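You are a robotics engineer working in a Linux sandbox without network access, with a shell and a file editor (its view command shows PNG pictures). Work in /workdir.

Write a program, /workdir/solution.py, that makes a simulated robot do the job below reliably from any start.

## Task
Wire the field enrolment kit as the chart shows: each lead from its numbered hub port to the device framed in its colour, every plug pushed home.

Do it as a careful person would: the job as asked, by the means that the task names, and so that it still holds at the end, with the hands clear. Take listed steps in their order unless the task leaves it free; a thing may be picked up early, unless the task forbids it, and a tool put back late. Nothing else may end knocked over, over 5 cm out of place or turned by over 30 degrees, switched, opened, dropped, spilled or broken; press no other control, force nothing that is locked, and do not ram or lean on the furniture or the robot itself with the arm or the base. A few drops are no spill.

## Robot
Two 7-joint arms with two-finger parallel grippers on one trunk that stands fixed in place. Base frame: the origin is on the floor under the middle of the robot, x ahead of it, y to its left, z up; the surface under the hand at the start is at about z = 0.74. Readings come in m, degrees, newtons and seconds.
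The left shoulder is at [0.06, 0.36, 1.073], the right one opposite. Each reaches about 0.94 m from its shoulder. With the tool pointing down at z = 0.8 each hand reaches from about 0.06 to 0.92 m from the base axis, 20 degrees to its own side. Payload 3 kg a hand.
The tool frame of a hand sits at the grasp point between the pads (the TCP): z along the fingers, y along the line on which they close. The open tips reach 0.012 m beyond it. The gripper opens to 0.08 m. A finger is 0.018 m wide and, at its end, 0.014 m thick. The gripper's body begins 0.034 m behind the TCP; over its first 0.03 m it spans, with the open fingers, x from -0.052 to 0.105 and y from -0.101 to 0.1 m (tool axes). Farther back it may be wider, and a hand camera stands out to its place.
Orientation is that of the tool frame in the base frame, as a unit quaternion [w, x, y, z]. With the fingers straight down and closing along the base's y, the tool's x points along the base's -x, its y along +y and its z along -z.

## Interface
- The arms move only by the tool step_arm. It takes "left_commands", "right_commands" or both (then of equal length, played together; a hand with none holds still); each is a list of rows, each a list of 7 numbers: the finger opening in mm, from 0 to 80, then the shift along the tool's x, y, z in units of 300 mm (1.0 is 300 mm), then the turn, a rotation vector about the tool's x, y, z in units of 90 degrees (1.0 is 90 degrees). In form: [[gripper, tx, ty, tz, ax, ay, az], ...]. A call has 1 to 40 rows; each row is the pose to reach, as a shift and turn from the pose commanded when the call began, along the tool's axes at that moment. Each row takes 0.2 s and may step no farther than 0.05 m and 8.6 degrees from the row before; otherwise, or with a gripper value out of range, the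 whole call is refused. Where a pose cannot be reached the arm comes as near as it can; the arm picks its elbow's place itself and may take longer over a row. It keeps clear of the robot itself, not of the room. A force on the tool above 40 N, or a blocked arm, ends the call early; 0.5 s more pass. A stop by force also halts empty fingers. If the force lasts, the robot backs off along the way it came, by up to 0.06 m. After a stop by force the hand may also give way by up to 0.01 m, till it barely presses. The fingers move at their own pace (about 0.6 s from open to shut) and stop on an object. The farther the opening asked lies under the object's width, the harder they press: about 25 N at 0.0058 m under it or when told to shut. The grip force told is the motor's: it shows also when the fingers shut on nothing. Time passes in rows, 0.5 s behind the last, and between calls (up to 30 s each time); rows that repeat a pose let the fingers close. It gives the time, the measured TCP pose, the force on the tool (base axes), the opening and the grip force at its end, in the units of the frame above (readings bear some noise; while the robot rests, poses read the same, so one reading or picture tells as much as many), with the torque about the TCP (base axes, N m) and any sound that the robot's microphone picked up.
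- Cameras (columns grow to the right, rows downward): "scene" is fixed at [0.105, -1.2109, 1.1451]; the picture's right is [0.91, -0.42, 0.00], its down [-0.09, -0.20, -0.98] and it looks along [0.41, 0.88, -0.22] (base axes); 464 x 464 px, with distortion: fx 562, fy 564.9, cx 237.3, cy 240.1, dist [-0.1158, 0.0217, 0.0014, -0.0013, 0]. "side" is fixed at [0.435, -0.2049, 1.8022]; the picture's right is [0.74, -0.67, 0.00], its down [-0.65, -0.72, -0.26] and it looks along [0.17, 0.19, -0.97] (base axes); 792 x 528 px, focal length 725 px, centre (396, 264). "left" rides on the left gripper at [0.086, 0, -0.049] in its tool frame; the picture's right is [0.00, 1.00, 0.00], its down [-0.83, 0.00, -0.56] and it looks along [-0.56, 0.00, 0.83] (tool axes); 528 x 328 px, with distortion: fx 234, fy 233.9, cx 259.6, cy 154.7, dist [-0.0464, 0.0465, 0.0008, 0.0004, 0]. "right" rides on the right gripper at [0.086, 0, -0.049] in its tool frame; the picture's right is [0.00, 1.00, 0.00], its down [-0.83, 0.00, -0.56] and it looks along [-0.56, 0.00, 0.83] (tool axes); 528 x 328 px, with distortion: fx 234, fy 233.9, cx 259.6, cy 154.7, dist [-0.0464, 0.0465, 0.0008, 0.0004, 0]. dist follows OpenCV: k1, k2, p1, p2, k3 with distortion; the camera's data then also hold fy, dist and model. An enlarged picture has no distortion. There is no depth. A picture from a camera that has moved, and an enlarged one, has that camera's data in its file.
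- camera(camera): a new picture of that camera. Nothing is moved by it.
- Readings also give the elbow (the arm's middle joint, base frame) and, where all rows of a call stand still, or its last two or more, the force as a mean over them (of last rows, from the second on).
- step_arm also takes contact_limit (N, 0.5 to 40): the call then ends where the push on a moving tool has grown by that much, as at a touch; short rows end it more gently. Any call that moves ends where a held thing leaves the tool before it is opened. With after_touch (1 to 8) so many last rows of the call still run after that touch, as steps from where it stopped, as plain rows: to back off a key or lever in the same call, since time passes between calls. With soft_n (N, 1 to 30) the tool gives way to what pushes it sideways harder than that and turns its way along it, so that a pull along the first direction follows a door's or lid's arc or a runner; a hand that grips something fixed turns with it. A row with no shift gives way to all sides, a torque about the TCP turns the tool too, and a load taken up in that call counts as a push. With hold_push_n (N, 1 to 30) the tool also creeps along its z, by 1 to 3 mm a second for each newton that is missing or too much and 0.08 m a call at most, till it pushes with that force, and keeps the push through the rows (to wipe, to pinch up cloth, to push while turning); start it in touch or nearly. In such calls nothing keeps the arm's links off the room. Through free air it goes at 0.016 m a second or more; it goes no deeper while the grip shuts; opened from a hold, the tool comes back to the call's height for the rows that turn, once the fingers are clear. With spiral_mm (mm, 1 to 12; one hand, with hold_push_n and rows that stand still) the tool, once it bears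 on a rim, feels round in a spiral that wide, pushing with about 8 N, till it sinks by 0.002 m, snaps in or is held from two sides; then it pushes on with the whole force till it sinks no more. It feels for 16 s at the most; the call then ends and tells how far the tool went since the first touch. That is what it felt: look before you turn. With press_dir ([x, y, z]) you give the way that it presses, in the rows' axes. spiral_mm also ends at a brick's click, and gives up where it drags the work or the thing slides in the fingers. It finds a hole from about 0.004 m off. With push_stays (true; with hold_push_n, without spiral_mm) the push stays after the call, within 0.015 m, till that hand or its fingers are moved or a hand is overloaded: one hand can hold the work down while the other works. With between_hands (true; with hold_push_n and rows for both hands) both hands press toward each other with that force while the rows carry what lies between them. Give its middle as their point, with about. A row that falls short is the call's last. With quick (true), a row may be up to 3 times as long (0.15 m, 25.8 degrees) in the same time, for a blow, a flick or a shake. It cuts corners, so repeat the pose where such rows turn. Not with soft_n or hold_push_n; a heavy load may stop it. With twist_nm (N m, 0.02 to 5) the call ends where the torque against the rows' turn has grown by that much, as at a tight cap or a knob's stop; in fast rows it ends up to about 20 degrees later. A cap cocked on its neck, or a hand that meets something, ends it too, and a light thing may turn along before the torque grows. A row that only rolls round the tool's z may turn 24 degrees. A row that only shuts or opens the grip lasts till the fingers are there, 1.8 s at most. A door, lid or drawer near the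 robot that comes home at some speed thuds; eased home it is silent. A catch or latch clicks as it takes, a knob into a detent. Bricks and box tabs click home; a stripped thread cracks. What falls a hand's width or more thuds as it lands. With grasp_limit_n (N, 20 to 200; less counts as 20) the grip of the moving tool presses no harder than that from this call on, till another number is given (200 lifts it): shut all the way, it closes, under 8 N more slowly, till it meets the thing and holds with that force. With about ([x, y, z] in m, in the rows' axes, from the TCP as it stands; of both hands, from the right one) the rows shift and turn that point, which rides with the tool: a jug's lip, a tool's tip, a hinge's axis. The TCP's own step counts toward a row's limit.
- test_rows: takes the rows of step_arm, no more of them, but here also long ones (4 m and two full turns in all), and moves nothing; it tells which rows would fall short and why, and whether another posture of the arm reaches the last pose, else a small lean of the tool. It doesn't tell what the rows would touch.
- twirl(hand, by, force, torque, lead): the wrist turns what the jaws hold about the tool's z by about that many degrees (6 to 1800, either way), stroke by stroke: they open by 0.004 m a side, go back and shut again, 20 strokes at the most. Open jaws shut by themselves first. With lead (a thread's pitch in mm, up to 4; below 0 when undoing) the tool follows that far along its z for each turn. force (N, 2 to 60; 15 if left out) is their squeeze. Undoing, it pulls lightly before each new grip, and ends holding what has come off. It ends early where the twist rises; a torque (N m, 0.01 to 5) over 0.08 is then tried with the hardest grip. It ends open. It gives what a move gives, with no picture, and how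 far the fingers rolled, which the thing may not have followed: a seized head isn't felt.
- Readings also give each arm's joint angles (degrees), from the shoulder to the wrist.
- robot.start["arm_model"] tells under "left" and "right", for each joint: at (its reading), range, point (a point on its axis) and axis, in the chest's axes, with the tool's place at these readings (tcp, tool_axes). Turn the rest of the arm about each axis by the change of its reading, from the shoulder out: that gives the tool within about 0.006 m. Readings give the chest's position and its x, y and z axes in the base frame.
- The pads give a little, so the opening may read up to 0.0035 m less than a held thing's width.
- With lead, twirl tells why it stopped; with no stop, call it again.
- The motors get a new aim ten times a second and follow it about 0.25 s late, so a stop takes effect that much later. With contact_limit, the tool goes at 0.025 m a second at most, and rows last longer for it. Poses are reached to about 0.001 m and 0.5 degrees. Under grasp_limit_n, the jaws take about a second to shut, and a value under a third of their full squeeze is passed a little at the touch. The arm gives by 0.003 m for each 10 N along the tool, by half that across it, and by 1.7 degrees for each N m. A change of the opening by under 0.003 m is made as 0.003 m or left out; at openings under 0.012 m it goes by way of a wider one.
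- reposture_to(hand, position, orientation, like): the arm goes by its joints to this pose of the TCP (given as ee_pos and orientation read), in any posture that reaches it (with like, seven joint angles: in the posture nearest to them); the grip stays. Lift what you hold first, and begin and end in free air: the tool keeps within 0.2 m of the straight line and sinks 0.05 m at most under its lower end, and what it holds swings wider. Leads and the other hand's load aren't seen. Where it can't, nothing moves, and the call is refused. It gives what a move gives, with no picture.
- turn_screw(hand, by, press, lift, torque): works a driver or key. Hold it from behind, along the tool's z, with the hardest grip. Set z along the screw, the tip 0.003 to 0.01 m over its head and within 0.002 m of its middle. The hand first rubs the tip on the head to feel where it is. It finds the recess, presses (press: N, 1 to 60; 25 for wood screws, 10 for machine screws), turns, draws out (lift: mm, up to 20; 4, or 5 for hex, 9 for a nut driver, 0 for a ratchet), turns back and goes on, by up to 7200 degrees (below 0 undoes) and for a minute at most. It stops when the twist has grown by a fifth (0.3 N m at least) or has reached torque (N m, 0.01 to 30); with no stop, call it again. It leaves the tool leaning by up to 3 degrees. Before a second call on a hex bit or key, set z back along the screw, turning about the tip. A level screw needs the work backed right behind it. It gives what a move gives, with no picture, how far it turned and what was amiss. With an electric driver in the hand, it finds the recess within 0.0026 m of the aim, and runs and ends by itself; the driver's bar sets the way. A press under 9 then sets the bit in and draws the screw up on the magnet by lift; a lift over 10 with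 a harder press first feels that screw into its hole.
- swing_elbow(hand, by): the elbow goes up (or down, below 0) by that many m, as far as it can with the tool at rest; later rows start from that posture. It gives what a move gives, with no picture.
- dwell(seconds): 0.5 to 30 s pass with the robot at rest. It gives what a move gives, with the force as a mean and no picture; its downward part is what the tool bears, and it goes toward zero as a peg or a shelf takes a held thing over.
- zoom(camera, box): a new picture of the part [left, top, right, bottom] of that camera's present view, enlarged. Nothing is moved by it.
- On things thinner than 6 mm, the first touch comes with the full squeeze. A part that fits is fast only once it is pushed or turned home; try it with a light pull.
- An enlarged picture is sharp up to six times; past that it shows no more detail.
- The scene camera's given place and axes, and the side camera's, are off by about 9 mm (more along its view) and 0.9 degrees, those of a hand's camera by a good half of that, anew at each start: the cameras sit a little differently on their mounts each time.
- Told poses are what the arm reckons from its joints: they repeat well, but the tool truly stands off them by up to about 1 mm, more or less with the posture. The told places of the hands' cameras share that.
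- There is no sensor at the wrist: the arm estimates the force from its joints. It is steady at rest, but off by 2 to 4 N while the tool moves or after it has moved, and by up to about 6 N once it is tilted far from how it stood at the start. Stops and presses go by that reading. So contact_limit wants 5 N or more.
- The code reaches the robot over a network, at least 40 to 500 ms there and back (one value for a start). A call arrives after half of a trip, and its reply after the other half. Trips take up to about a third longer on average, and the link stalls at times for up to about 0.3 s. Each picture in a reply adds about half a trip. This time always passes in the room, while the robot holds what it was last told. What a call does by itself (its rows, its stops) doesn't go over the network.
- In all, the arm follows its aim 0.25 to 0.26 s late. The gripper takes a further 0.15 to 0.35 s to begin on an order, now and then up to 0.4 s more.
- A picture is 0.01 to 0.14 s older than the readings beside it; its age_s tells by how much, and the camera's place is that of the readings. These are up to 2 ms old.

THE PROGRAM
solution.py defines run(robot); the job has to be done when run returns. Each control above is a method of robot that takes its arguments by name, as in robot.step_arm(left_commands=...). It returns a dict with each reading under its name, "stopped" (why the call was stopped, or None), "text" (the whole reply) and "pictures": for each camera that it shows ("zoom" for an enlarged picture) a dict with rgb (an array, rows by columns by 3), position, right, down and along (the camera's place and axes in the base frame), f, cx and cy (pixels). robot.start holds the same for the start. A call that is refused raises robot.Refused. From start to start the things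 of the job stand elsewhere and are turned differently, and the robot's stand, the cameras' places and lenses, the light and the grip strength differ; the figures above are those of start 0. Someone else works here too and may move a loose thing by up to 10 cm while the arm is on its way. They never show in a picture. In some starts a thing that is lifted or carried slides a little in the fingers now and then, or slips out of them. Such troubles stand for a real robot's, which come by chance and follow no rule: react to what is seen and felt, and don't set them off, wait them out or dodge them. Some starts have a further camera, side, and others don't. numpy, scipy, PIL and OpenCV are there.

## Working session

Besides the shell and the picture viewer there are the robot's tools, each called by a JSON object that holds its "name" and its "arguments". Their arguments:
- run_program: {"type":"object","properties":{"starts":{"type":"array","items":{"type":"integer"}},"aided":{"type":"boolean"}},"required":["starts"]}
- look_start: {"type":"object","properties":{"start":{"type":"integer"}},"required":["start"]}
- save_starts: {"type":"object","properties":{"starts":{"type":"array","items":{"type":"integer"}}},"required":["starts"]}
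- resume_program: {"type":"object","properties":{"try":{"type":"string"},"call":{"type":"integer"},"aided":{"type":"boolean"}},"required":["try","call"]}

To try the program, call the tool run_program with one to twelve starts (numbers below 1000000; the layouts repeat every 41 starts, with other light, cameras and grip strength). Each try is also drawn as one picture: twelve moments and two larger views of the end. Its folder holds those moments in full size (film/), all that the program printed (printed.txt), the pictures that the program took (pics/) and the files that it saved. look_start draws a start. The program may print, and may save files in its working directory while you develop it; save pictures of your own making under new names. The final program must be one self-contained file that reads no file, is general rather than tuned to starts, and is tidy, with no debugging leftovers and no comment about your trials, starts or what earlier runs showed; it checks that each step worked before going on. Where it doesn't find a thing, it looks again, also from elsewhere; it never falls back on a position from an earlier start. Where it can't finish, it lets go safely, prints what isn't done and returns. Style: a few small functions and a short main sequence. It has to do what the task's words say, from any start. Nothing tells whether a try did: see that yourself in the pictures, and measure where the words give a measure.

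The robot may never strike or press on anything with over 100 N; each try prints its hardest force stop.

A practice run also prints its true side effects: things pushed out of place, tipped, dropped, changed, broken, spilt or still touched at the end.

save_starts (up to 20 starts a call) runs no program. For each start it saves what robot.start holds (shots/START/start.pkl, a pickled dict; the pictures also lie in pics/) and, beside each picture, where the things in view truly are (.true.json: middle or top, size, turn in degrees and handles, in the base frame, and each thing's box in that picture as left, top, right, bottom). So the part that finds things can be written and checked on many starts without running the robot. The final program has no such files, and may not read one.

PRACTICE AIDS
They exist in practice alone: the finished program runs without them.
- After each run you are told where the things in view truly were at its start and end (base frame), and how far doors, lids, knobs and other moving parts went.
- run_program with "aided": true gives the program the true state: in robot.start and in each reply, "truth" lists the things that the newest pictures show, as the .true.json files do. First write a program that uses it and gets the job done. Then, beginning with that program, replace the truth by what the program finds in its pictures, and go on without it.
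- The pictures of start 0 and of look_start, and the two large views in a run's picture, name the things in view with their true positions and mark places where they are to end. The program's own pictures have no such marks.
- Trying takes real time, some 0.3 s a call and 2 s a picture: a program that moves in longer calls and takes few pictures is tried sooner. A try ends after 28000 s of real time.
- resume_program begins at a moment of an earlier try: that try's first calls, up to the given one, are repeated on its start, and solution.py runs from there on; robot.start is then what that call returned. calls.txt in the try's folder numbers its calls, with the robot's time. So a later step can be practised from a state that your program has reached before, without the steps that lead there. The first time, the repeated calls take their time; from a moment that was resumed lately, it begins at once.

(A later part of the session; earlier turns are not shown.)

```bash
cd /workdir && cat src/b_kit.py src/c_scene.py
```

```text
# ---------------------------------------------------------------- finding the kit

def match_hub(view):
    """The best match (score, x, y) of the hub's white strip with its seven ports."""
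    strip = np.zeros((21, 150), np.float32)
    strip[4:17, 7:143] = 1
    for port in range(7):
        strip[9:12, 15 + 19 * port:21 + 19 * port] = 0
    ys, zs = np.arange(-0.9, 0.9, 0.002), PORT_Z + 0.002 * np.arange(-10, 11)
    matches = []
    for x in np.arange(0.35, 1.0, 0.003):
        face = np.ascontiguousarray(view.sample(mesh(x, ys, zs)).mean(2).T)
        whole = cv2.matchTemplate(face, strip, cv2.TM_CCOEFF_NORMED)[0]
        ports = cv2.matchTemplate(face[9:12, 9:-9], strip[9:12, 9:-9], cv2.TM_CCOEFF_NORMED)[0]
        scores = np.minimum(whole, ports)
        matches.append((scores.max(), x, ys[scores.argmax() + 75]))
    return max(matches)


def find_hub(robot, hands):
    """Set both hands' frames roughly on the hub, looking from other places if the first pictures miss it."""
    best = max(match_hub(View(robot.start["pictures"][hand.name], hand.frame, hand.mount)) for hand in hands)
    for x, y in ((0.35, 0.1), (0.5, 0.1), (0.35, 0.45), (0.5, 0.45)):
        for hand, other in (hands, hands[::-1]):
            if best[0] < 0.6:
                other.park()
                hand.move([x, y * hand.side, 0.3, 0, 5, 0], hold=1)
                best = max(best, match_hub(hand.look()))
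    for hand in hands:
        hand.set_frame([best[1], best[2], TABLE_Z, 0.0])
    return best[0] > 0.5


def see_ports(view):
    """The pixels of the hub's ports, as (port index, pixel) pairs: dark spots on the white strip."""
    pitch = 0.0004
    ys, zs = np.arange(-0.16, 0.16, pitch), PORT_Z + np.arange(-0.032, 0.032, pitch)
    face = cv2.GaussianBlur(view.sample(mesh(0.0, ys, zs)).mean(2), (0, 0), 0.8)
    strip = np.minimum(ndimage.grey_closing(face, (61, 1)), ndimage.grey_closing(face, (1, 33)))
    dark = (strip - face) / (strip + 5)
    labels, _ = ndimage.label(dark > 0.3)
    found = []
    for index, box in enumerate(ndimage.find_objects(labels), 1):
        spot = labels == index
        width, height = (pitch * (side.stop - side.start) for side in box)
        if (0.005 < width < 0.019 and 0.004 < height < 0.013 and spot[box].mean() > 0.68
                and strip[spot].mean() > 0.5 * np.percentile(face, 90)):
            weight = np.clip((dark - 0.15) / 0.25, 0, 1) * ndimage.binary_dilation(spot, iterations=3)
            y, z = np.array([ys[0], zs[0]]) + pitch * np.array(ndimage.center_of_mass(weight))
            port = np.abs(PORT_Y - y).argmin()
            if abs(PORT_Y[port] - y) < 0.016 and abs(z - PORT_Z) < 0.02:
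                found.append((port, view.project([0.0, y, z])))
    return found


def calibrate(hand):
    """Look at the hub from several sides and fit the kit's frame and the camera's mounting to its ports."""
    pictures, start = [], np.concatenate([hand.frame, hand.mount])
    spread = np.array([0.03, 0.03, 0.0005, 0.03, 0.006, 0.006, 0.006, 0.6, 0.6, 0.6])

    def misfit(state):
        errors = [View(picture, state[:4], state[4:]).project(mesh(0.0, PORT_Y, PORT_Z))[list(ports)] - pixels
                  for picture, ports, pixels in pictures]
        return np.concatenate([error.ravel() / 0.4 for error in errors] + [(state - start) / spread])

    for yaw, pitch, distance in ((0, 15, 0.31), (-35, 15, 0.22), (0, 3, 0.22), (0, 27, 0.21), (35, 15, 0.22),
                                 (20, 27, 0.28), (-20, 27, 0.28)):
        pose = aim([0.0, 0.0, PORT_Z + 0.01], yaw * hand.side, pitch, distance)
        if len(pictures) < 5 and hand.spare_reach(pose) > 0 and hand.move(pose, grip=80, hold=2):
            view = hand.look([100, 30, 420, 229])
            found = see_ports(view)
            if len(found) >= 4:
                pictures.append((view.picture, *zip(*found)))
                state = optimize.least_squares(misfit, start, loss="soft_l1", x_scale=spread).x
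                hand.mount = state[4:]
                hand.set_frame(state[:4])
    return len(pictures) >= 3


def chroma(rgb, table):
    """Colours against the table's: hue and strength as a complex number, and the brightness."""
    ratio = (rgb + 4) / (table + 4)
    light = ratio.mean(-1)
    red, green, blue = np.moveaxis(ratio, -1, 0)
    return ((red - blue) / 2 ** 0.5 + 1j * (2 * green - red - blue) / 6 ** 0.5) / light, light


def table_colour(view):
    colours = view.sample(mesh(np.arange(-0.3, -0.02, 0.005), np.arange(-0.5, 0.5, 0.005), 0.0)).reshape(-1, 3)
    return np.median(colours[colours[:, 0] > 1.25 * colours[:, 2]], 0)


def name_colours(tints):
    """Give each of these tints the name of a different lead; also returns the worst mismatch."""
    known = np.array([kind.tint for kind in KINDS.values()])
    mismatch = np.abs(np.asarray(tints)[:, None] - known)
    rows, columns = optimize.linear_sum_assignment(mismatch ** 2)
    return [list(KINDS)[column] for column in columns], mismatch[rows, columns].max(initial=0)


def see_chart(view):
    """The colours of the chart's bars from the first line down, or None."""
    ys, zs = np.arange(-0.17, 0.17, 0.001), np.arange(0.30, 0.06, -0.001)
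    sheet = view.sample(mesh(0.075, ys, zs) + np.outer(zs, [0.45, 0, 0]))
    paper = np.median(sheet.reshape(-1, 3), 0)
    bars = ndimage.binary_opening(np.abs(chroma(sheet, paper)[0]) > 0.25, np.ones((80, 4)))
    labels, count = ndimage.label(bars.sum(0) > 80)
    if count != len(KINDS) - 1:
        return None
    lines = np.array(ndimage.center_of_mass(bars.sum(0), labels, range(1, count + 1)))[:, 0]
    across = np.flatnonzero(bars.sum(1) > 0.5 * bars.sum(1).max())
    spacing = np.median(np.diff(lines))
    if np.diff(lines).max() > 1.5 * spacing:
        white = lines[np.diff(lines).argmax()] + spacing
    else:
        numbers = sheet[across[-1] + 3:across[-1] + 25].mean((0, 2))
        white = min(lines[0] - spacing, lines[-1] + spacing, key=lambda line: np.interp(line, range(len(zs)), numbers))
    lines = np.clip(np.sort([*lines, white]), 0, len(zs) - 1).astype(int)
    colours = np.median(sheet[across[10:-10]][:, lines], 0)
    names, mismatch = name_colours(chroma(colours, paper * [1.2, 1.0, 0.82])[0])
    return names if mismatch < 0.45 else None


def read_chart(hand):
    for yaw, pitch, distance in ((0, 35, 0.36), (-15, 30, 0.40), (15, 40, 0.40)):
        hand.move(aim([0.13, 0.0, 0.17], yaw, pitch, distance), hold=1)
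        names = see_chart(hand.look())
        if names:
            return names
    return None


def see_frames(view, side):
    """The coloured frames on the devices at one side of the hub, as (score, y, tint)."""
    pitch = 0.0005
    ys, zs = side * np.arange(0.15, 0.50, pitch), PORT_Z + np.arange(-0.024, 0.024, pitch)
    face = cv2.GaussianBlur(view.sample(mesh(0.0, ys, zs)), (0, 0), 1.0)
    shade, contrasts, colours = np.log(face + 20), [], []
    for axis, offset, size in ((0, 35, (4, 44, 1)), (1, 25, (64, 4, 1))):
        line = ndimage.uniform_filter(shade, size)
        ridge = [line - np.roll(line, step, axis) for step in (-6, 6)]
        ridge = np.where(ridge[0] * ridge[1] > 0, (ridge[0] + ridge[1]) / 2, 0)
        contrasts += [np.roll(ridge, step, axis) for step in (-offset, offset)]
        colours += [np.roll(ndimage.uniform_filter(face, size), step, axis) for step in (-offset, offset)]
    mean = np.mean(contrasts, 0)
    strength = np.linalg.norm(mean, axis=-1)
    score = np.min(np.sum(contrasts * mean, -1), 0) / (strength + 1e-6)
    score[:, :28] = score[:, -28:] = 0
    frames = []
    for i, j in np.argwhere((score == ndimage.maximum_filter(score, (101, 101))) & (score > 0.09)):
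        weight = np.maximum(strength[i - 4:i + 5, j - 4:j + 5] - 0.7 * strength[i, j], 0)
        if weight.shape == (9, 9):
            tint = chroma(np.median([colour[i, j] for colour in colours], 0), table_colour(view))[0]
            frames.append((score[i, j], ys[i] + side * pitch * (ndimage.center_of_mass(weight)[0] - 4), tint))
    return frames


def nearest_hand(hands, pose):
    """The hand that reaches this pose best; the others make way."""
    hand = max(hands, key=lambda each: each.spare_reach(np.array(pose)))
    return take_turn(hands, hand)


def take_turn(hands, hand):
    for other in hands:
        if other is not hand:
            other.park()
    return hand


def find_devices(hands):
    """The y of each colour's device socket, or None."""
    frames = []
    for yaw, pitch, distance in ((0, 18, 0.23), (0, 28, 0.28), (15, 22, 0.26)):
        for side in (1, -1):
            pose = aim([0.0, 0.31 * side, 0.05], yaw * side, pitch, distance)
            hand = nearest_hand(hands, pose)
            hand.move(pose, hold=2)
            frames += see_frames(hand.look([80, 5, 440, 229]), side)
        found = {}
        for _, y, tint in sorted(frames, key=lambda frame: -frame[0]):
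            if len(found) < len(KINDS) and all(abs(y - known) > 0.06 for known in found):
                found[y] = tint
        names, mismatch = name_colours(list(found.values()))
        if len(found) == len(KINDS) and mismatch < 0.5:
            return dict(zip(names, found))
    return None

# ---------------------------------------------------------------- seeing the leads

def nearest_colour(tint, centre):
    """The index in KINDS of the vivid colour that lies in the same direction from this centre as a tint, or -1."""
    turns = np.stack([np.abs(np.angle((tint - centre) * np.conj(kind.tint - centre))) if name != "white"
                      else np.full(tint.shape, np.inf) for name, kind in KINDS.items()])
    return np.where(turns.min(0) < 0.6, turns.argmin(0), -1)


def lead_masks(top, table):
    """For each colour, how surely (0 to 1) each pixel of a top view shows that lead."""
    tint, light = chroma(top, table)
    white, strength = KINDS["white"].tint, np.abs(tint)
    # A thin cord's tint is mixed with the table's, and that of a plug's glossy top with white.
    plain = np.where(light > 0.15, nearest_colour(tint, 0), -1)
    glossy = np.where((light > 0.3) & (strength > 0.17) & (np.abs(tint - white) > 0.2), nearest_colour(tint, white), -1)
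    masks = {}
    for index, (name, kind) in enumerate(KINDS.items()):
        face = cv2.morphologyEx(np.uint8(glossy == index), cv2.MORPH_OPEN, np.ones((7, 7))) > 0
        plain[face] = -1
        masks[name] = face
    for index, (name, kind) in enumerate(KINDS.items()):
        masks[name] = np.maximum(masks[name], np.clip((strength / abs(kind.tint) - 0.4) / 0.3, 0, 1) * (plain == index))
    bare = ((strength < 0.16) & (light > 0.3)).astype(np.float32)[..., None]
    share = cv2.blur(bare, (51, 51))
    pale, bright = chroma(top, (cv2.blur(top * bare, (51, 51)) + 0.02 * table) / (share[..., None] + 0.02))
    masks["white"] = (np.clip((-pale.real - 0.06) / 0.07, 0, 1) * np.clip((bright - 0.85) / 0.25, 0, 1)
                      * (strength < 0.48) * (np.abs(tint.imag) < 0.11) * (share > 0.2))
    return masks


def along(plug, forward, sideways):
    """Points (x, y) given ahead of and to the left of a plug's middle."""
    cos, sin = direction(plug.heading)
    return np.stack([plug.x + forward * cos - sideways * sin, plug.y + forward * sin + sideways * cos], -1)


class Scene:
    """A map of the table in front of the kit, in millimetres: a mask for each lead, and the loose plugs."""

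    def __init__(self, xs=(-0.34, -0.002), ys=(-0.58, 0.58)):
        self.points = mesh(np.arange(*xs, 0.001), np.arange(*ys, 0.001), 0.0055)
        self.masks = {name: np.zeros(self.points.shape[:2], np.float32) for name in KINDS}
        self.seen_from = np.full(self.points.shape[:2], np.inf)
        self.plugs = []

    def read(self, mask, points):
        index = np.moveaxis((points - self.points[0, 0, :2]) / 0.001, -1, 0)
        return ndimage.map_coordinates(mask, index, order=1)

    def others(self, colour):
        return np.max([mask for name, mask in self.masks.items() if name != colour], 0)

    def without(self, plug):
        rest = copy.copy(self)
        rest.plugs = [other for other in self.plugs if other != plug]
        return rest

    def add(self, view):
        top = view.sample(self.points)
        visible = ndimage.minimum_filter(top.sum(2), 5) > 0
        distance = np.where(visible, np.linalg.norm(self.points - view.origin, axis=-1), np.inf)
        closer, self.seen_from = distance < self.seen_from, np.minimum(distance, self.seen_from)
        for name, mask in lead_masks(top, table_colour(view)).items():
            mask = (mask * visible).astype(np.float32)
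            self.masks[name][closer] = mask[closer]
            self.plugs += self.find_plugs(name, mask, view)
        kept = []
        for plug in sorted(self.plugs, key=lambda each: -each.score):
            if all(np.hypot(plug.x - other.x, plug.y - other.y) > (0.024 if plug.colour == other.colour else 0.008)
                   for other in kept):
                kept.append(plug)
        self.plugs = kept
        return self

    def find_plugs(self, colour, mask, view):
        bulk = cv2.GaussianBlur(mask, (0, 0), 4.0)
        peaks = np.argwhere((bulk == cv2.dilate(bulk, np.ones((21, 21)))) & (bulk > 0.55))
        peaks = sorted(peaks, key=lambda peak: -bulk[tuple(peak)])[:8]
        kind = KINDS[colour]
        plugs = [self.fit_plug(colour, mask, view, *self.points[tuple(peak)][:2], *section)
                 for peak in peaks for section in ((kind.width, kind.height), (kind.height, kind.width))]
        return [plug for plug in plugs if plug.score > 0.6 and plug.x > TABLE_EDGE]

    def fit_plug(self, colour, mask, view, x, y, width, height):
        """Fit the outline of a plug's body, with the cord leaving it at the back, to a lead's mask."""
        slant = (np.array([x, y]) - view.origin[:2]) / view.origin[2]
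        smear, unit, heading = slant * (height / 2 - 0.001), np.linspace(-1, 1, 5), 0.0
        for reach, swing, count in ((0.009, 180, 37), (0.003, 12, 9), (0.001, 3, 7)):
            shifts = np.linspace(-reach, reach, 7)
            trials = mesh(x + shifts, y + shifts, heading + np.linspace(-swing, swing, count)).reshape(-1, 3)
            plugs = Plug(colour, *trials.T[..., None], 0)
            cos, sin = direction(plugs.heading)
            long = HALF_BODY + np.abs(smear[0] * cos + smear[1] * sin)
            wide = width / 2 + np.abs(smear[1] * cos - smear[0] * sin)

            def mean(forward, sideways):
                return self.read(mask, along(plugs, forward, sideways)).mean(1)

            def edges(gap):
                ends = np.array([-0.36, 0.36]) * width
                return (mean(0.011 * unit, wide + gap) + mean(0.011 * unit, -wide - gap)
                        + 0.4 * mean(long + gap, ends) + mean(-long - gap, ends)) / 3.4

            cord = mean(-0.030 + 0.008 * unit, 0.0) - mean(0.034 + 0.006 * unit, 0.0)
            scores = 0.55 * edges(-0.0015) + 0.25 * mean(0.012 * unit, 0.0) - 0.6 * edges(0.002) + 0.2 * cord
            x, y, heading = trials[scores.argmax()]
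        return Plug(colour, *([x, y] - slant * (height / 2 - self.points[0, 0, 2])), wrap(heading), scores.max())

    def trace(self, plug, length=0.16):
        """Points every 4 mm along the cord behind a plug."""
        points, heading = [along(plug, -0.024, 0.0)], plug.heading + 180
        across = np.linspace(-0.006, 0.006, 13)
        while len(points) * 0.004 < length:
            ahead = Plug(plug.colour, *points[-1], heading, 0)
            weight = self.read(self.masks[plug.colour], along(ahead, 0.004, across))
            offset = weight @ across / (weight.sum() + 0.5)
            points.append(along(ahead, 0.004, offset))
            heading += 0.3 * np.degrees(offset / 0.004)
        return np.array(points)


def sees_plug_in(view, colour, y):
    """Whether a plug of this colour stands out from the socket at y."""
    kind = KINDS[colour]
    top = mesh(np.linspace(-0.027, -0.019, 5), y + np.linspace(-0.3, 0.3, 5) * kind.width, PORT_Z + kind.height / 2)
    tint, light = chroma(view.sample(top), table_colour(view))
    alike = np.abs(tint - kind.tint) < 0.33
    return np.mean(alike & (light > (0.9 if colour == "white" else 0.42))) > 0.55


def edge_contrast(view, points, step):
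    """How sharply (0 to 1) the colour changes across these points, in the direction of the step."""
    sides = np.array([view.sample(points + step), view.sample(points - step)])
    change = np.log((sides[0] + 12) / (sides[1] + 12)) * (sides.sum(-1, keepdims=True) > 0).all(0)
    size = np.linalg.norm(change - 0.6 * change.mean(-1, keepdims=True), axis=-1)
    return np.minimum(size / 0.25, 0.85) + 0.15 * size / (size + 0.3)


def see_held(view, pivot, middle, kind):
    """By how much a held plug sits higher (m) and tips its nose up (degrees) about a pivot than it should."""
    view.rgb = cv2.GaussianBlur(view.rgb, (0, 0), 1.2)
    trials = mesh(np.arange(-0.007, 0.007, 0.00025), [-0.0012, 0.0, 0.0012], np.arange(-12, 60)).reshape(-1, 3)
    lift, aside, tilt = trials.T
    cos, sin = direction(tilt)

    def line(forward, up):
        x, _, z = middle - pivot + [forward, 0, up]
        points = pivot + np.stack([x * cos - z * sin, aside, x * sin + z * cos + lift], -1)
        return points[:, None] + mesh(0.0, kind.width * np.array([-0.38, -0.31, 0.31, 0.38]), 0.0)

    long, high, step = HALF_BODY - 0.0008, kind.height / 2 - 0.0003, np.array([0, 0, 0.0005])
    edges = edge_contrast(view, line(long, high), step) + edge_contrast(view, line(-long, -high), step)
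    inside = np.log(12 + view.sample(np.hstack([line(long, high - 0.001), line(0, high), line(-long, high),
                                                line(-long, 0), line(-long, 0.001 - high)])))
    mottle = np.linalg.norm((inside - inside.mean(-1, keepdims=True)).std(1), axis=-1)
    best = np.argmax(edges.mean(1) - 2 * mottle - 0.007 * np.abs(tilt) - 25 * np.abs(lift))
    return lift[best], tilt[best]
```

```bash
cd /workdir && ls runs | tail -30 && cat ed.py b.sh st.sh lg.sh sm.py ends.py dv.py && ls
```

```text
020_start16
020_start3
020_start4
021_start3
022_start3
023_start3
024_start1
024_start10
024_start11
024_start13
024_start16
024_start25
024_start28
024_start3
024_start37
024_start39
024_start4
024_start5
025_start11
025_start12
025_start14
025_start19
025_start2
025_start25
025_start37
025_start38
025_start6
025_start7
025_start8
025_start9
def sub(f,a,b,n=1):
    f='src/'+{'a':'a_base','b':'b_kit','c':'c_scene','d':'d_act','e':'e_plan','x':'xdev'}[f]+'.py'
    s=open(f).read(); assert s.count(a)>=1,(f,a); assert n==0 or s.count(a)==n,(s.count(a),a); open(f,'w').write(s.replace(a,b))
def func(f,name,text):
    "replace a top-level function/class or a method"
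    import re
    f='src/'+{'a':'a_base','b':'b_kit','c':'c_scene','d':'d_act','e':'e_plan','x':'xdev'}[f]+'.py'
    L=open(f).read().split('\n')
    i=[k for k,l in enumerate(L) if re.match(r'\s*(def|class) %s\b'%name,l)]; assert len(i)==1,(name,i); i=i[0]
    ind=len(L[i])-len(L[i].lstrip()); j=i+1
    while j<len(L) and (not L[j].strip() or len(L[j])-len(L[j].lstrip())>ind): j+=1
    while not L[j-1].strip(): j-=1
    L[i:j]=text.strip('\n').split('\n') if text.strip() else []
    open(f,'w').write('\n'.join(L))
#!/bin/bash
cd /workdir; cat src/[a-f]_*.py "$@" > solution.py
#!/bin/bash
# st.sh RUN CALL [extra files]: build solution.py for a resume from that survey
cd /workdir; r=$(ls -d runs/$1*|head -1); n=$2; shift; shift
python3 - <<P > src/xstate.py
import pickle,base64
st=pickle.load(open('$r/s%03d.pkl'%$n,'rb')); st['n']=$n; st.pop('plugs',None)
print('STATE = %r'%base64.b64encode(pickle.dumps(st)).decode())
P
./b.sh src/xdev.py src/xstate.py "$@"
#!/bin/bash
# lg.sh RUN [from to]: condensed log
cd /workdir; for r in $([ -d runs/$1 ] && echo runs/$1 || ls -d runs/$1*); do [ -d $r ] || continue; echo "== $r"; awk -F'[[ ]' -v a=${2:-0} -v b=${3:-99999} '!/^\[/ || ($2>=a && $2<=b)' $([ -f $r/log.txt ] && echo $r/log.txt || echo $r/printed.txt) | sed -E 's/ t=[0-9]+ r=([0-9]+)\]/ \1]/; s/\.0([ )])/\1/g; s/ +/ /g' | cut -c1-${W:-230}; done
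#!/usr/bin/env python3
"""sm.py run [colour filter]: one line per attempt"""
import sys,re,glob
flt=sys.argv[2:] 
for r in sorted(glob.glob('runs/%s'%sys.argv[1]) or glob.glob('runs/%s*'%sys.argv[1])):
    if not glob.glob(r+'/log.txt'): continue
    out=[];cur=None
    for l in open(r+'/log.txt'):
        m=re.match(r'\[(\d+) t=(\d+) r=(\d+)\] (.*)',l)
        if not m: continue
        n,t,rr,x=m.groups(); x=x.strip()
        if x.startswith('handle'):
            a=re.match(r'handle (\S+ \S+ \S+) (\S+)\) (\w+) (\w) \(.*\) (b\S+ s\S+ c\S+) ?(\w*)',x); cur=['%s %s) %s %s %s %s'%(n,a[1],a[3][:3],a[4],a[5],a[6])]; out.append(cur)
        elif x.startswith('reseat'): cur=[n+' '+x]; out.append(cur)
        elif cur is None: continue
        elif x.startswith('look_closely -> None'): cur.append('NOLOOK')
        elif x.startswith('pick -> MISS'): cur.append('MISS')
        elif x.startswith('see_held'): cur.append('h'+x.split('lift ')[1].replace(' tilt ','/'))
        elif x.startswith('plug_in ->'): cur.append('IN' if 'True' in x else 'FAIL')
        elif x.startswith('free_spot'): cur.append('lay'+('(side)' if 'True' in x else ''))
        elif x.startswith('roll_flat'): cur.append('rolled%.1f'%(1e3*float(x.split('->')[1])))
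        elif x.startswith('>') and ('force' in x or 'blocked' in x): cur.append('FORCE')
        elif x.startswith('>') and ('left the' in x or 'slip' in x or 'thud' in x): cur.append('SLIP')
        elif x.startswith('>') and 'out of reach' in x and 'reach' not in cur: cur.append('reach')
    print('==',r,len(out),'attempts; real',rr,'s')
    for c in out:
        if not flt or any(f in ' '.join(c) for f in flt): print('  ',' '.join(c))
"last survey of each start of a batch"
import sys
from dv import *
num=lambda f:int(f.split('/')[-1][1:].split('_')[0].split('.')[0])
r=.001/float(sys.argv[1]); xs=np.arange(.04,-.34,-r); ys=np.arange(.56,-.56,-r); P=S.mesh(xs,ys,.0055); ims=[]
items=[]
for a in sys.argv[2:]:
    run,_,n=a.partition(':'); items+=[(x,n) for x in (glob.glob('runs/'+run) or sorted(glob.glob('runs/%s*'%run)))]
for run,n in items:
    ss=sorted(map(num,glob.glob(run+'/s[0-9]*.pkl')))
    if not ss: continue
    n=max(k for k in ss if k<=int(n)) if n else ss[-1]; prev=max([k for k in ss if k<n],default=-1)
    im=np.zeros(P.shape,np.float32); best=np.full(P.shape[:2],9.)
    for p in [p for p in sorted(glob.glob(run+'/p*_survey.pkl'),key=num) if prev<num(p)<=n][:2]:
        v=V(p); t=v.sample(P); d=np.where(t.sum(2)>0,np.linalg.norm(P-v.origin,axis=-1),9); m=d<best; im[m]=t[m]; best=np.minimum(best,d)
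    im=u8(im*min(1.6,150/np.median(im[...,1])))
    for p in pickle.load(open(run+'/s%03d.pkl'%n,'rb'))['plugs']:
        p=S.Plug(*p); q=lambda a:(int((.56-a[1])/r),int((.04-a[0])/r)); a,b=S.along(p,0,0),S.along(p,.03,0)
        cv2.line(im,q(a),q(b),(0,0,0),1); cv2.circle(im,q(a),2,(0,0,0),-1)
    cv2.putText(im,run[5:]+':%d'%n,(3,14),0,.5,(0,255,255),1); ims.append(im)
sheet(ims,2)
import pickle, numpy as np, cv2, glob
import solution as S
def V(f):
    d=pickle.load(open(f,'rb')); v=S.View(d[0],d[1],d[2]); v.d=d; return v
def u8(a): return np.ascontiguousarray(np.clip(a,0,255).astype(np.uint8)[...,::-1])
def sheet(ims,cols,out='v/m.png'):
    ims=list(ims)
    H=max(i.shape[0] for i in ims); W=max(i.shape[1] for i in ims)
    ims=[np.pad(i,((0,H-i.shape[0]),(0,W-i.shape[1]),(0,0))) for i in ims]
    while len(ims)%cols: ims.append(ims[0]*0)
    cv2.imwrite(out,np.vstack([np.hstack(ims[i:i+cols]) for i in range(0,len(ims),cols)]))
def tk(v,name=None):
    "truth in kit frame"
    out=[]
    for t in v.d[5] or []:
        if 'plug' in t['name']:
            c=S.turn('z',-v.d[1][3])@(np.array(t['centre'])-v.d[1][:3]); out.append((t['name'].split()[0],c,S.wrap(t['yaw']+90-v.d[1][3]),t['tilt']))
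    return out
class FakeRobot:
    def __init__(s,n=0): s.start=pickle.load(open('shots/%d/start.pkl'%n,'rb'))
def load(run,n,start=None):
    "job and scene at survey n"
    run=sorted(glob.glob('runs/%s*'%run))[0]; start=int(run.split('start')[1])%41 if start is None else start
    num=lambda f:int(f.split('/')[-1][1:].split('_')[0].split('.')[0])
    st=pickle.load(open(run+'/s%03d.pkl'%n,'rb')); r=FakeRobot(start); hands=[]
    for name,frame,mount in st['hands']:
        h=S.Hand(r,name); h.mount=mount; h.set_frame(frame); hands.append(h)
    job=S.Job(hands,st['chart'],{c:y for (c,e),y in st['sockets'].items() if e=='device'}); job.filled=set(st['done']); job.pushed_home=set(st['done'])
    prev=max([num(f) for f in glob.glob(run+'/s[0-9]*.pkl') if num(f)<n],default=-1)
    views=[V(p) for p in sorted(glob.glob(run+'/p*_survey.pkl'),key=num) if prev<num(p)<=n]
    sc=S.Scene()
    for v in views: sc.add(v)
    return job,sc,views
b.sh
base0.py
base1.py
cal0.pkl
cal0.py
col0.py
cols.pkl
dv.py
ed.py
ends.py
kit0.pkl
kit0.py
lg.sh
lib0.py
miss.pkl
mont.py
pics
pk.py
runs
shots
sm.py
solution.py
src
src_v1
src_v2
src_v3
src_v4
src_v5
st.sh
start0
sv.py
t_col.py
t_col2.py
t_cov2.py
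t_cover.py
t_det.py
t_dev.py
t_first.py
t_held.py
t_hub.py
t_ins.py
t_look.py
t_map.py
t_mask.py
t_miss.py
t_op.py
t_plan.py
t_reach.py
t_slide.py
tab.py
v
```

```bash
cd /workdir && python3 sm.py 025_start7 && W=200 ./lg.sh 025_start7 200 440 | grep -v '^\[[0-9 ]*\] [lr] to' | head -120
```

```text
== runs/025_start7 47 attempts; real 3440 s
   62 red(-171 177 94) dev l b6 s0 c-0.01 ASIDE lay
   87 yel(-161 -190 -101) dev l b6 s0 c-0.02 ASIDE lay
   103 yel(-50 219 81) hub l b0 s-90 c0.88 ASIDE lay
   117 blu(-37 171 89) hub l b0 s-90 c1.11  lay
   132 blu(-179 153 98) hub r b6 s0 c0.04  h0.0/-1 IN
   156 whi(-83 350 90) hub l b0 s-90 c0.89  lay
   170 whi(-136 335 94) hub l b6 s0 c0.06  h2.3/-4 IN
   191 ora(-116 -259 -91) hub l b6 s0 c-0.03  h0.3/0 IN
   212 red(-142 -155 -88) hub l b6 s0 c0.25  h1.5/5 h-1.7/5 FAIL lay
   253 red(-169 -149 -94) hub r b60 s180 c2.52  lay
   268 red(-177 -211 -90) hub l b10 s0 c0.05  h1.0/-1 IN
   290 yel(-130 221 82) hub l b6 s0 c-0.02  h0.8/-1 IN
   312 pur(-288 164 95) hub r b6 s0 c-0.02  h0.5/2 IN
   334 gre(-289 -181 -86) hub l b6 s0 c0.09  h0.5/0 h0.0/2 FAIL lay
   369 gre(-206 -194 -85) hub r b6 s0 c0.00  h1.0/-3 h1.3/-1 FAIL lay
   403 gre(-180 -227 -85) hub l b10 s0 c0.05  h1.3/0 IN
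   435 ora(-152 10 13) dev l b6 s0 c1.49  NOLOOK
   446 ora(-152 10 -163) dev l b10 s0 c0.43  lay(side) rolled1.0
   465 ora(-173 -53 -18) dev l b10 s0 c0.08  lay(side) rolled-1.0
   482 ora(-173 -347 -99) dev l b9 s0 c0.24  h-1.0/9 IN
   507 yel(-149 -283 -92) dev r b6 s0 c-0.00  h0.3/-1 IN
   529 whi(-71 -264 -64) dev r b0 s90 c1.22  lay
   550 whi(-108 -272 -84) dev r b6 s0 c-0.01  h0.0/-1 IN
   579 gre(-252 294 45) dev l b6 s0 c-0.02  h0.5/0 IN
   608 blu(-5 -509 -90) dev r b0 s90 c0.88  lay
   631 blu(-115 -519 -109) dev r b6 s0 c0.03  h-0.2/0 IN
   661 red(-172 77 64) dev l b7 s0 c1.20  reach MISS FORCE FORCE
   680 whi(-54 19 -26) hub r b6 s0 c0.18  h1.8/-2 h0.3/-2 IN
   718 yel(-102 20 -120) hub r b3 s180 c1.30  NOLOOK
   733 yel(-20 96 23) hub r b96 s-35 c4.45  MISS
   748 yel(-26 93 16) hub r b48 s-35 c5.38  NOLOOK
   761 yel(-25 94 16) hub l b48 s-35 c5.15  NOLOOK
   782 yel(-107 24 62) hub r b7 s0 c1.47  NOLOOK
   797 red(-105 109 26) dev l b7 s0 c0.07  h2.3/-3 IN reach
   832 pur(-198 -434 -71) dev r b10 s0 c0.19  h0.0/3 IN
   853 yel(-106 32 67) hub r b44 s0 c1.38  NOLOOK
   868 yel(-27 93 12) hub r b48 s-35 c7.01  NOLOOK
   881 yel(-26 93 11) hub l b60 s0 c6.60  MISS
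   892 yel(-19 74 -54) hub l b76 s0 c2.18  NOLOOK
   903 yel(-19 75 -52) hub r b76 s0 c2.22  NOLOOK
   913 yel(-19 75 -52) hub l b76 s0 c2.53  NOLOOK
   924 yel(-19 75 -52) hub r b76 s0 c2.37  NOLOOK
   934 yel(-18 74 -54) hub r b72 s-35 c2.76  NOLOOK
   944 yel(-19 74 -52) hub l b72 s-35 c2.73  NOLOOK
   955 yel(-19 75 -52) hub l b76 s0 c2.87  NOLOOK
   966 yel(-19 75 -53) hub r b76 s0 c2.89  NOLOOK
   976 yel(-18 74 -54) hub r b72 s-35 c2.94  NOLOOK
== runs/025_start7
[200 610] see_held -> lift 0.3 tilt 0
[205 628] > heard: snap
[208 631] plug_in -> True
[212 638] survey -> 11: ora(-73 393 121 0.91) blu(-14 -430 -90 0.91) whi(-62 -256 -66 0.92) red(-142 -155 -88 0.74)
[212 638] handle red(-142 -155 -88 0.74) hub l (-142 -149.5 17.8 -88 14 0) b6 s0 c0.25 
[215 643] look_closely -> l (-142.8 -150.3 17.8 -90 14 0) b6 s0 c0.25
[219 655] pick -> ok
[219 655] plug_in ('red', 'hub')
[221 674] see_held -> lift 1.5 tilt 5
[231 699] see_held -> lift -1.7 tilt 5
[234 723] > the left tool went since the first touch: [0.001, -0.0011, 0.0001]
[234 723] > stopped in row 10 (left hand): it sank and bears again, or is held from two sides; the commanded pose is now the measured one
[241 735] plug_in -> False
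[241 735] lay_down red(-142 -155 -88 0.74)
[241 735] free_spot -> ('(-172.2 -144 16.4 -88 14.1 0)', False)
[253 868] survey -> 11: ora(-135 59 60 0.77) red(-159 392 85 0.91) gre(-224 359 86 0.91) blu(-8 -425 -87 0.72) whi(-70 -249 -59 0.92) red(-169 -149 -94 0.74) gre(-281 -181 -79 1.00) ^red8 ^ora8
[253 868] handle red(-169 -149 -94 0.74) hub r (-165.2 -89.5 14.3 91 14 0) b60 s180 c2.52 
[256 875] look_closely -> r (-167.6 -70.9 14.3 90 14 0) b76 s180 c2.23
[260 887] pick -> ok
[260 887] lay_down red(-169 -149 -94 0.74)
[260 887] free_spot -> ('(-175.7 -134.2 18.7 86 14 0)', False)
[268 943] survey -> 11: ora(-142 38 57 0.88) red(-158 328 89 0.88) blu(-5 -430 -87 0.72) whi(-67 -253 -58 0.92) red(-177 -211 -90 0.97) ^ora9
[268 944] handle red(-177 -211 -90 0.97) hub l (-177.4 -201.4 14.8 -90 14 0) b10 s0 c0.05 
[271 949] look_closely -> l (-177.1 -201.5 14.8 -90 14 0) b10 s0 c0.05
[275 954] pick -> ok
[275 954] plug_in ('red', 'hub')
[277 980] see_held -> lift 1 tilt -1
[283 998] > heard: snap
[286 1002] plug_in -> True
[290 1009] survey -> 10: red(-146 399 65 0.96) ora(-157 74 -136 0.80) ^ora11
[290 1009] handle yel(-130 221 82 0.94) hub l (-130.5 215.1 14.8 82 14 0) b6 s0 c-0.02 
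[292 1013] look_closely -> l (-131.2 218.7 14.8 82 14 0) b6 s0 c-0.02
[296 1017] pick -> ok
[296 1017] plug_in ('yellow', 'hub')
[299 1053] see_held -> lift 0.8 tilt -1
[304 1070] > heard: snap
[307 1074] plug_in -> True
[312 1083] survey -> 9: ora(-156 19 3 0.83) red(-220 198 63 0.91) blu(-5 -439 -87 0.72) whi(-62 -265 -45 0.91) yel(-179 -328 -101 0.96) ^ora11
[312 1083] handle pur(-288 164 95 1.00) hub r (-287.1 157.7 14.8 95 14 0) b6 s0 c-0.02 
[315 1088] look_closely -> r (-287.5 159.7 14.8 95 14 0) b6 s0 c-0.01
[319 1095] pick -> ok
[319 1095] plug_in ('purple', 'hub')
[321 1117] see_held -> lift 0.5 tilt 2
[327 1133] > heard: snap
[330 1138] plug_in -> True
[334 1145] survey -> 8: pur(-194 -415 -66 1.00) gre(-289 -181 -86 1.00) ^ora11
[334 1145] handle gre(-289 -181 -86 1.00) hub l (-289.8 -175 17.8 -86 14 0) b6 s0 c0.09 
[337 1151] look_closely -> l (-289.1 -176 17.8 -86 14 0) b6 s0 c0.12
[341 1159] pick -> ok
[341 1159] plug_in ('green', 'hub')
[343 1175] see_held -> lift 0.5 tilt 0
[353 1245] see_held -> lift 0 tilt 2
[356 1352] > the left tool went since the first touch: [0.0007, 0.0036, -0.0003]
[360 1374] plug_in -> False
[360 1374] lay_down gre(-289 -181 -86 1.00)
[360 1374] free_spot -> ('(-208.4 -189 16.7 -86 14.1 0)', False)
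[369 1449] survey -> 8: ora(-153 13 6 0.78) gre(-229 348 82 0.90) blu(-7 -452 -90 0.72) yel(-160 -313 -99 0.91) gre(-206 -194 -85 1.00) ^ora11
[369 1449] handle gre(-206 -194 -85 1.00) hub r (-206.5 -188.4 14.8 -85 14 0) b6 s0 c0.00 
[371 1453] look_closely -> r (-207.1 -189 14.8 -86 14 0) b6 s0 c-0.00
[375 1458] pick -> ok
[375 1458] plug_in ('green', 'hub')
[378 1479] see_held -> lift 1 tilt -3
[385 1529] see_held -> lift 1.3 tilt -1
[388 1590] > the right tool went since the first touch: [0.0028, -0.0001, 0.0017]
[388 1590] > stopped in row 10 (right hand): it sank and bears again, or is held from two sides; the commanded pose is now the measured one
[395 1631] plug_in -> False
[395 1631] lay_down gre(-206 -194 -85 1.00)
[395 1631] free_spot -> ('(-181.5 -219 14 -85 13.6 0)', False)
[403 1717] survey -> 8: ora(-157 10 10 0.83) gre(-237 314 87 0.93) blu(-4 -511 -89 0.72) whi(-63 -271 -33 0.94) yel(-157 -307 -99 0.94) gre(-180 -227 -85 1.00) ^ora10
[403 1717] handle gre(-180 -227 -85 1.00) hub l (-180.5 -216.7 14.8 -85 14 0) b10 s0 c0.05 
[406 1723] look_closely -> l (-180.9 -216.7 14.8 -85 14 0) b10 s0 c0.05
[410 1730] pick -> ok
[410 1730] plug_in ('green', 'hub')
[412 1744] see_held -> lift 1.3 tilt 0
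[419 1785] > heard: snap
[422 1804] plug_in -> True
[426 1811] unwind right J[67,-22,-104,126,-28,52,-20] J[0,-22,0,142,0,61,0]
[435 1828] survey -> 7: ora(-152 10 13 0.77) gre(-236 342 60 0.94) yel(-153 -284 -96 1.00) ^ora9
[435 1828] handle ora(-152 10 13 0.77) device l (-157.6 8.7 17.8 13 14 0) b6 s0 c1.49 
```

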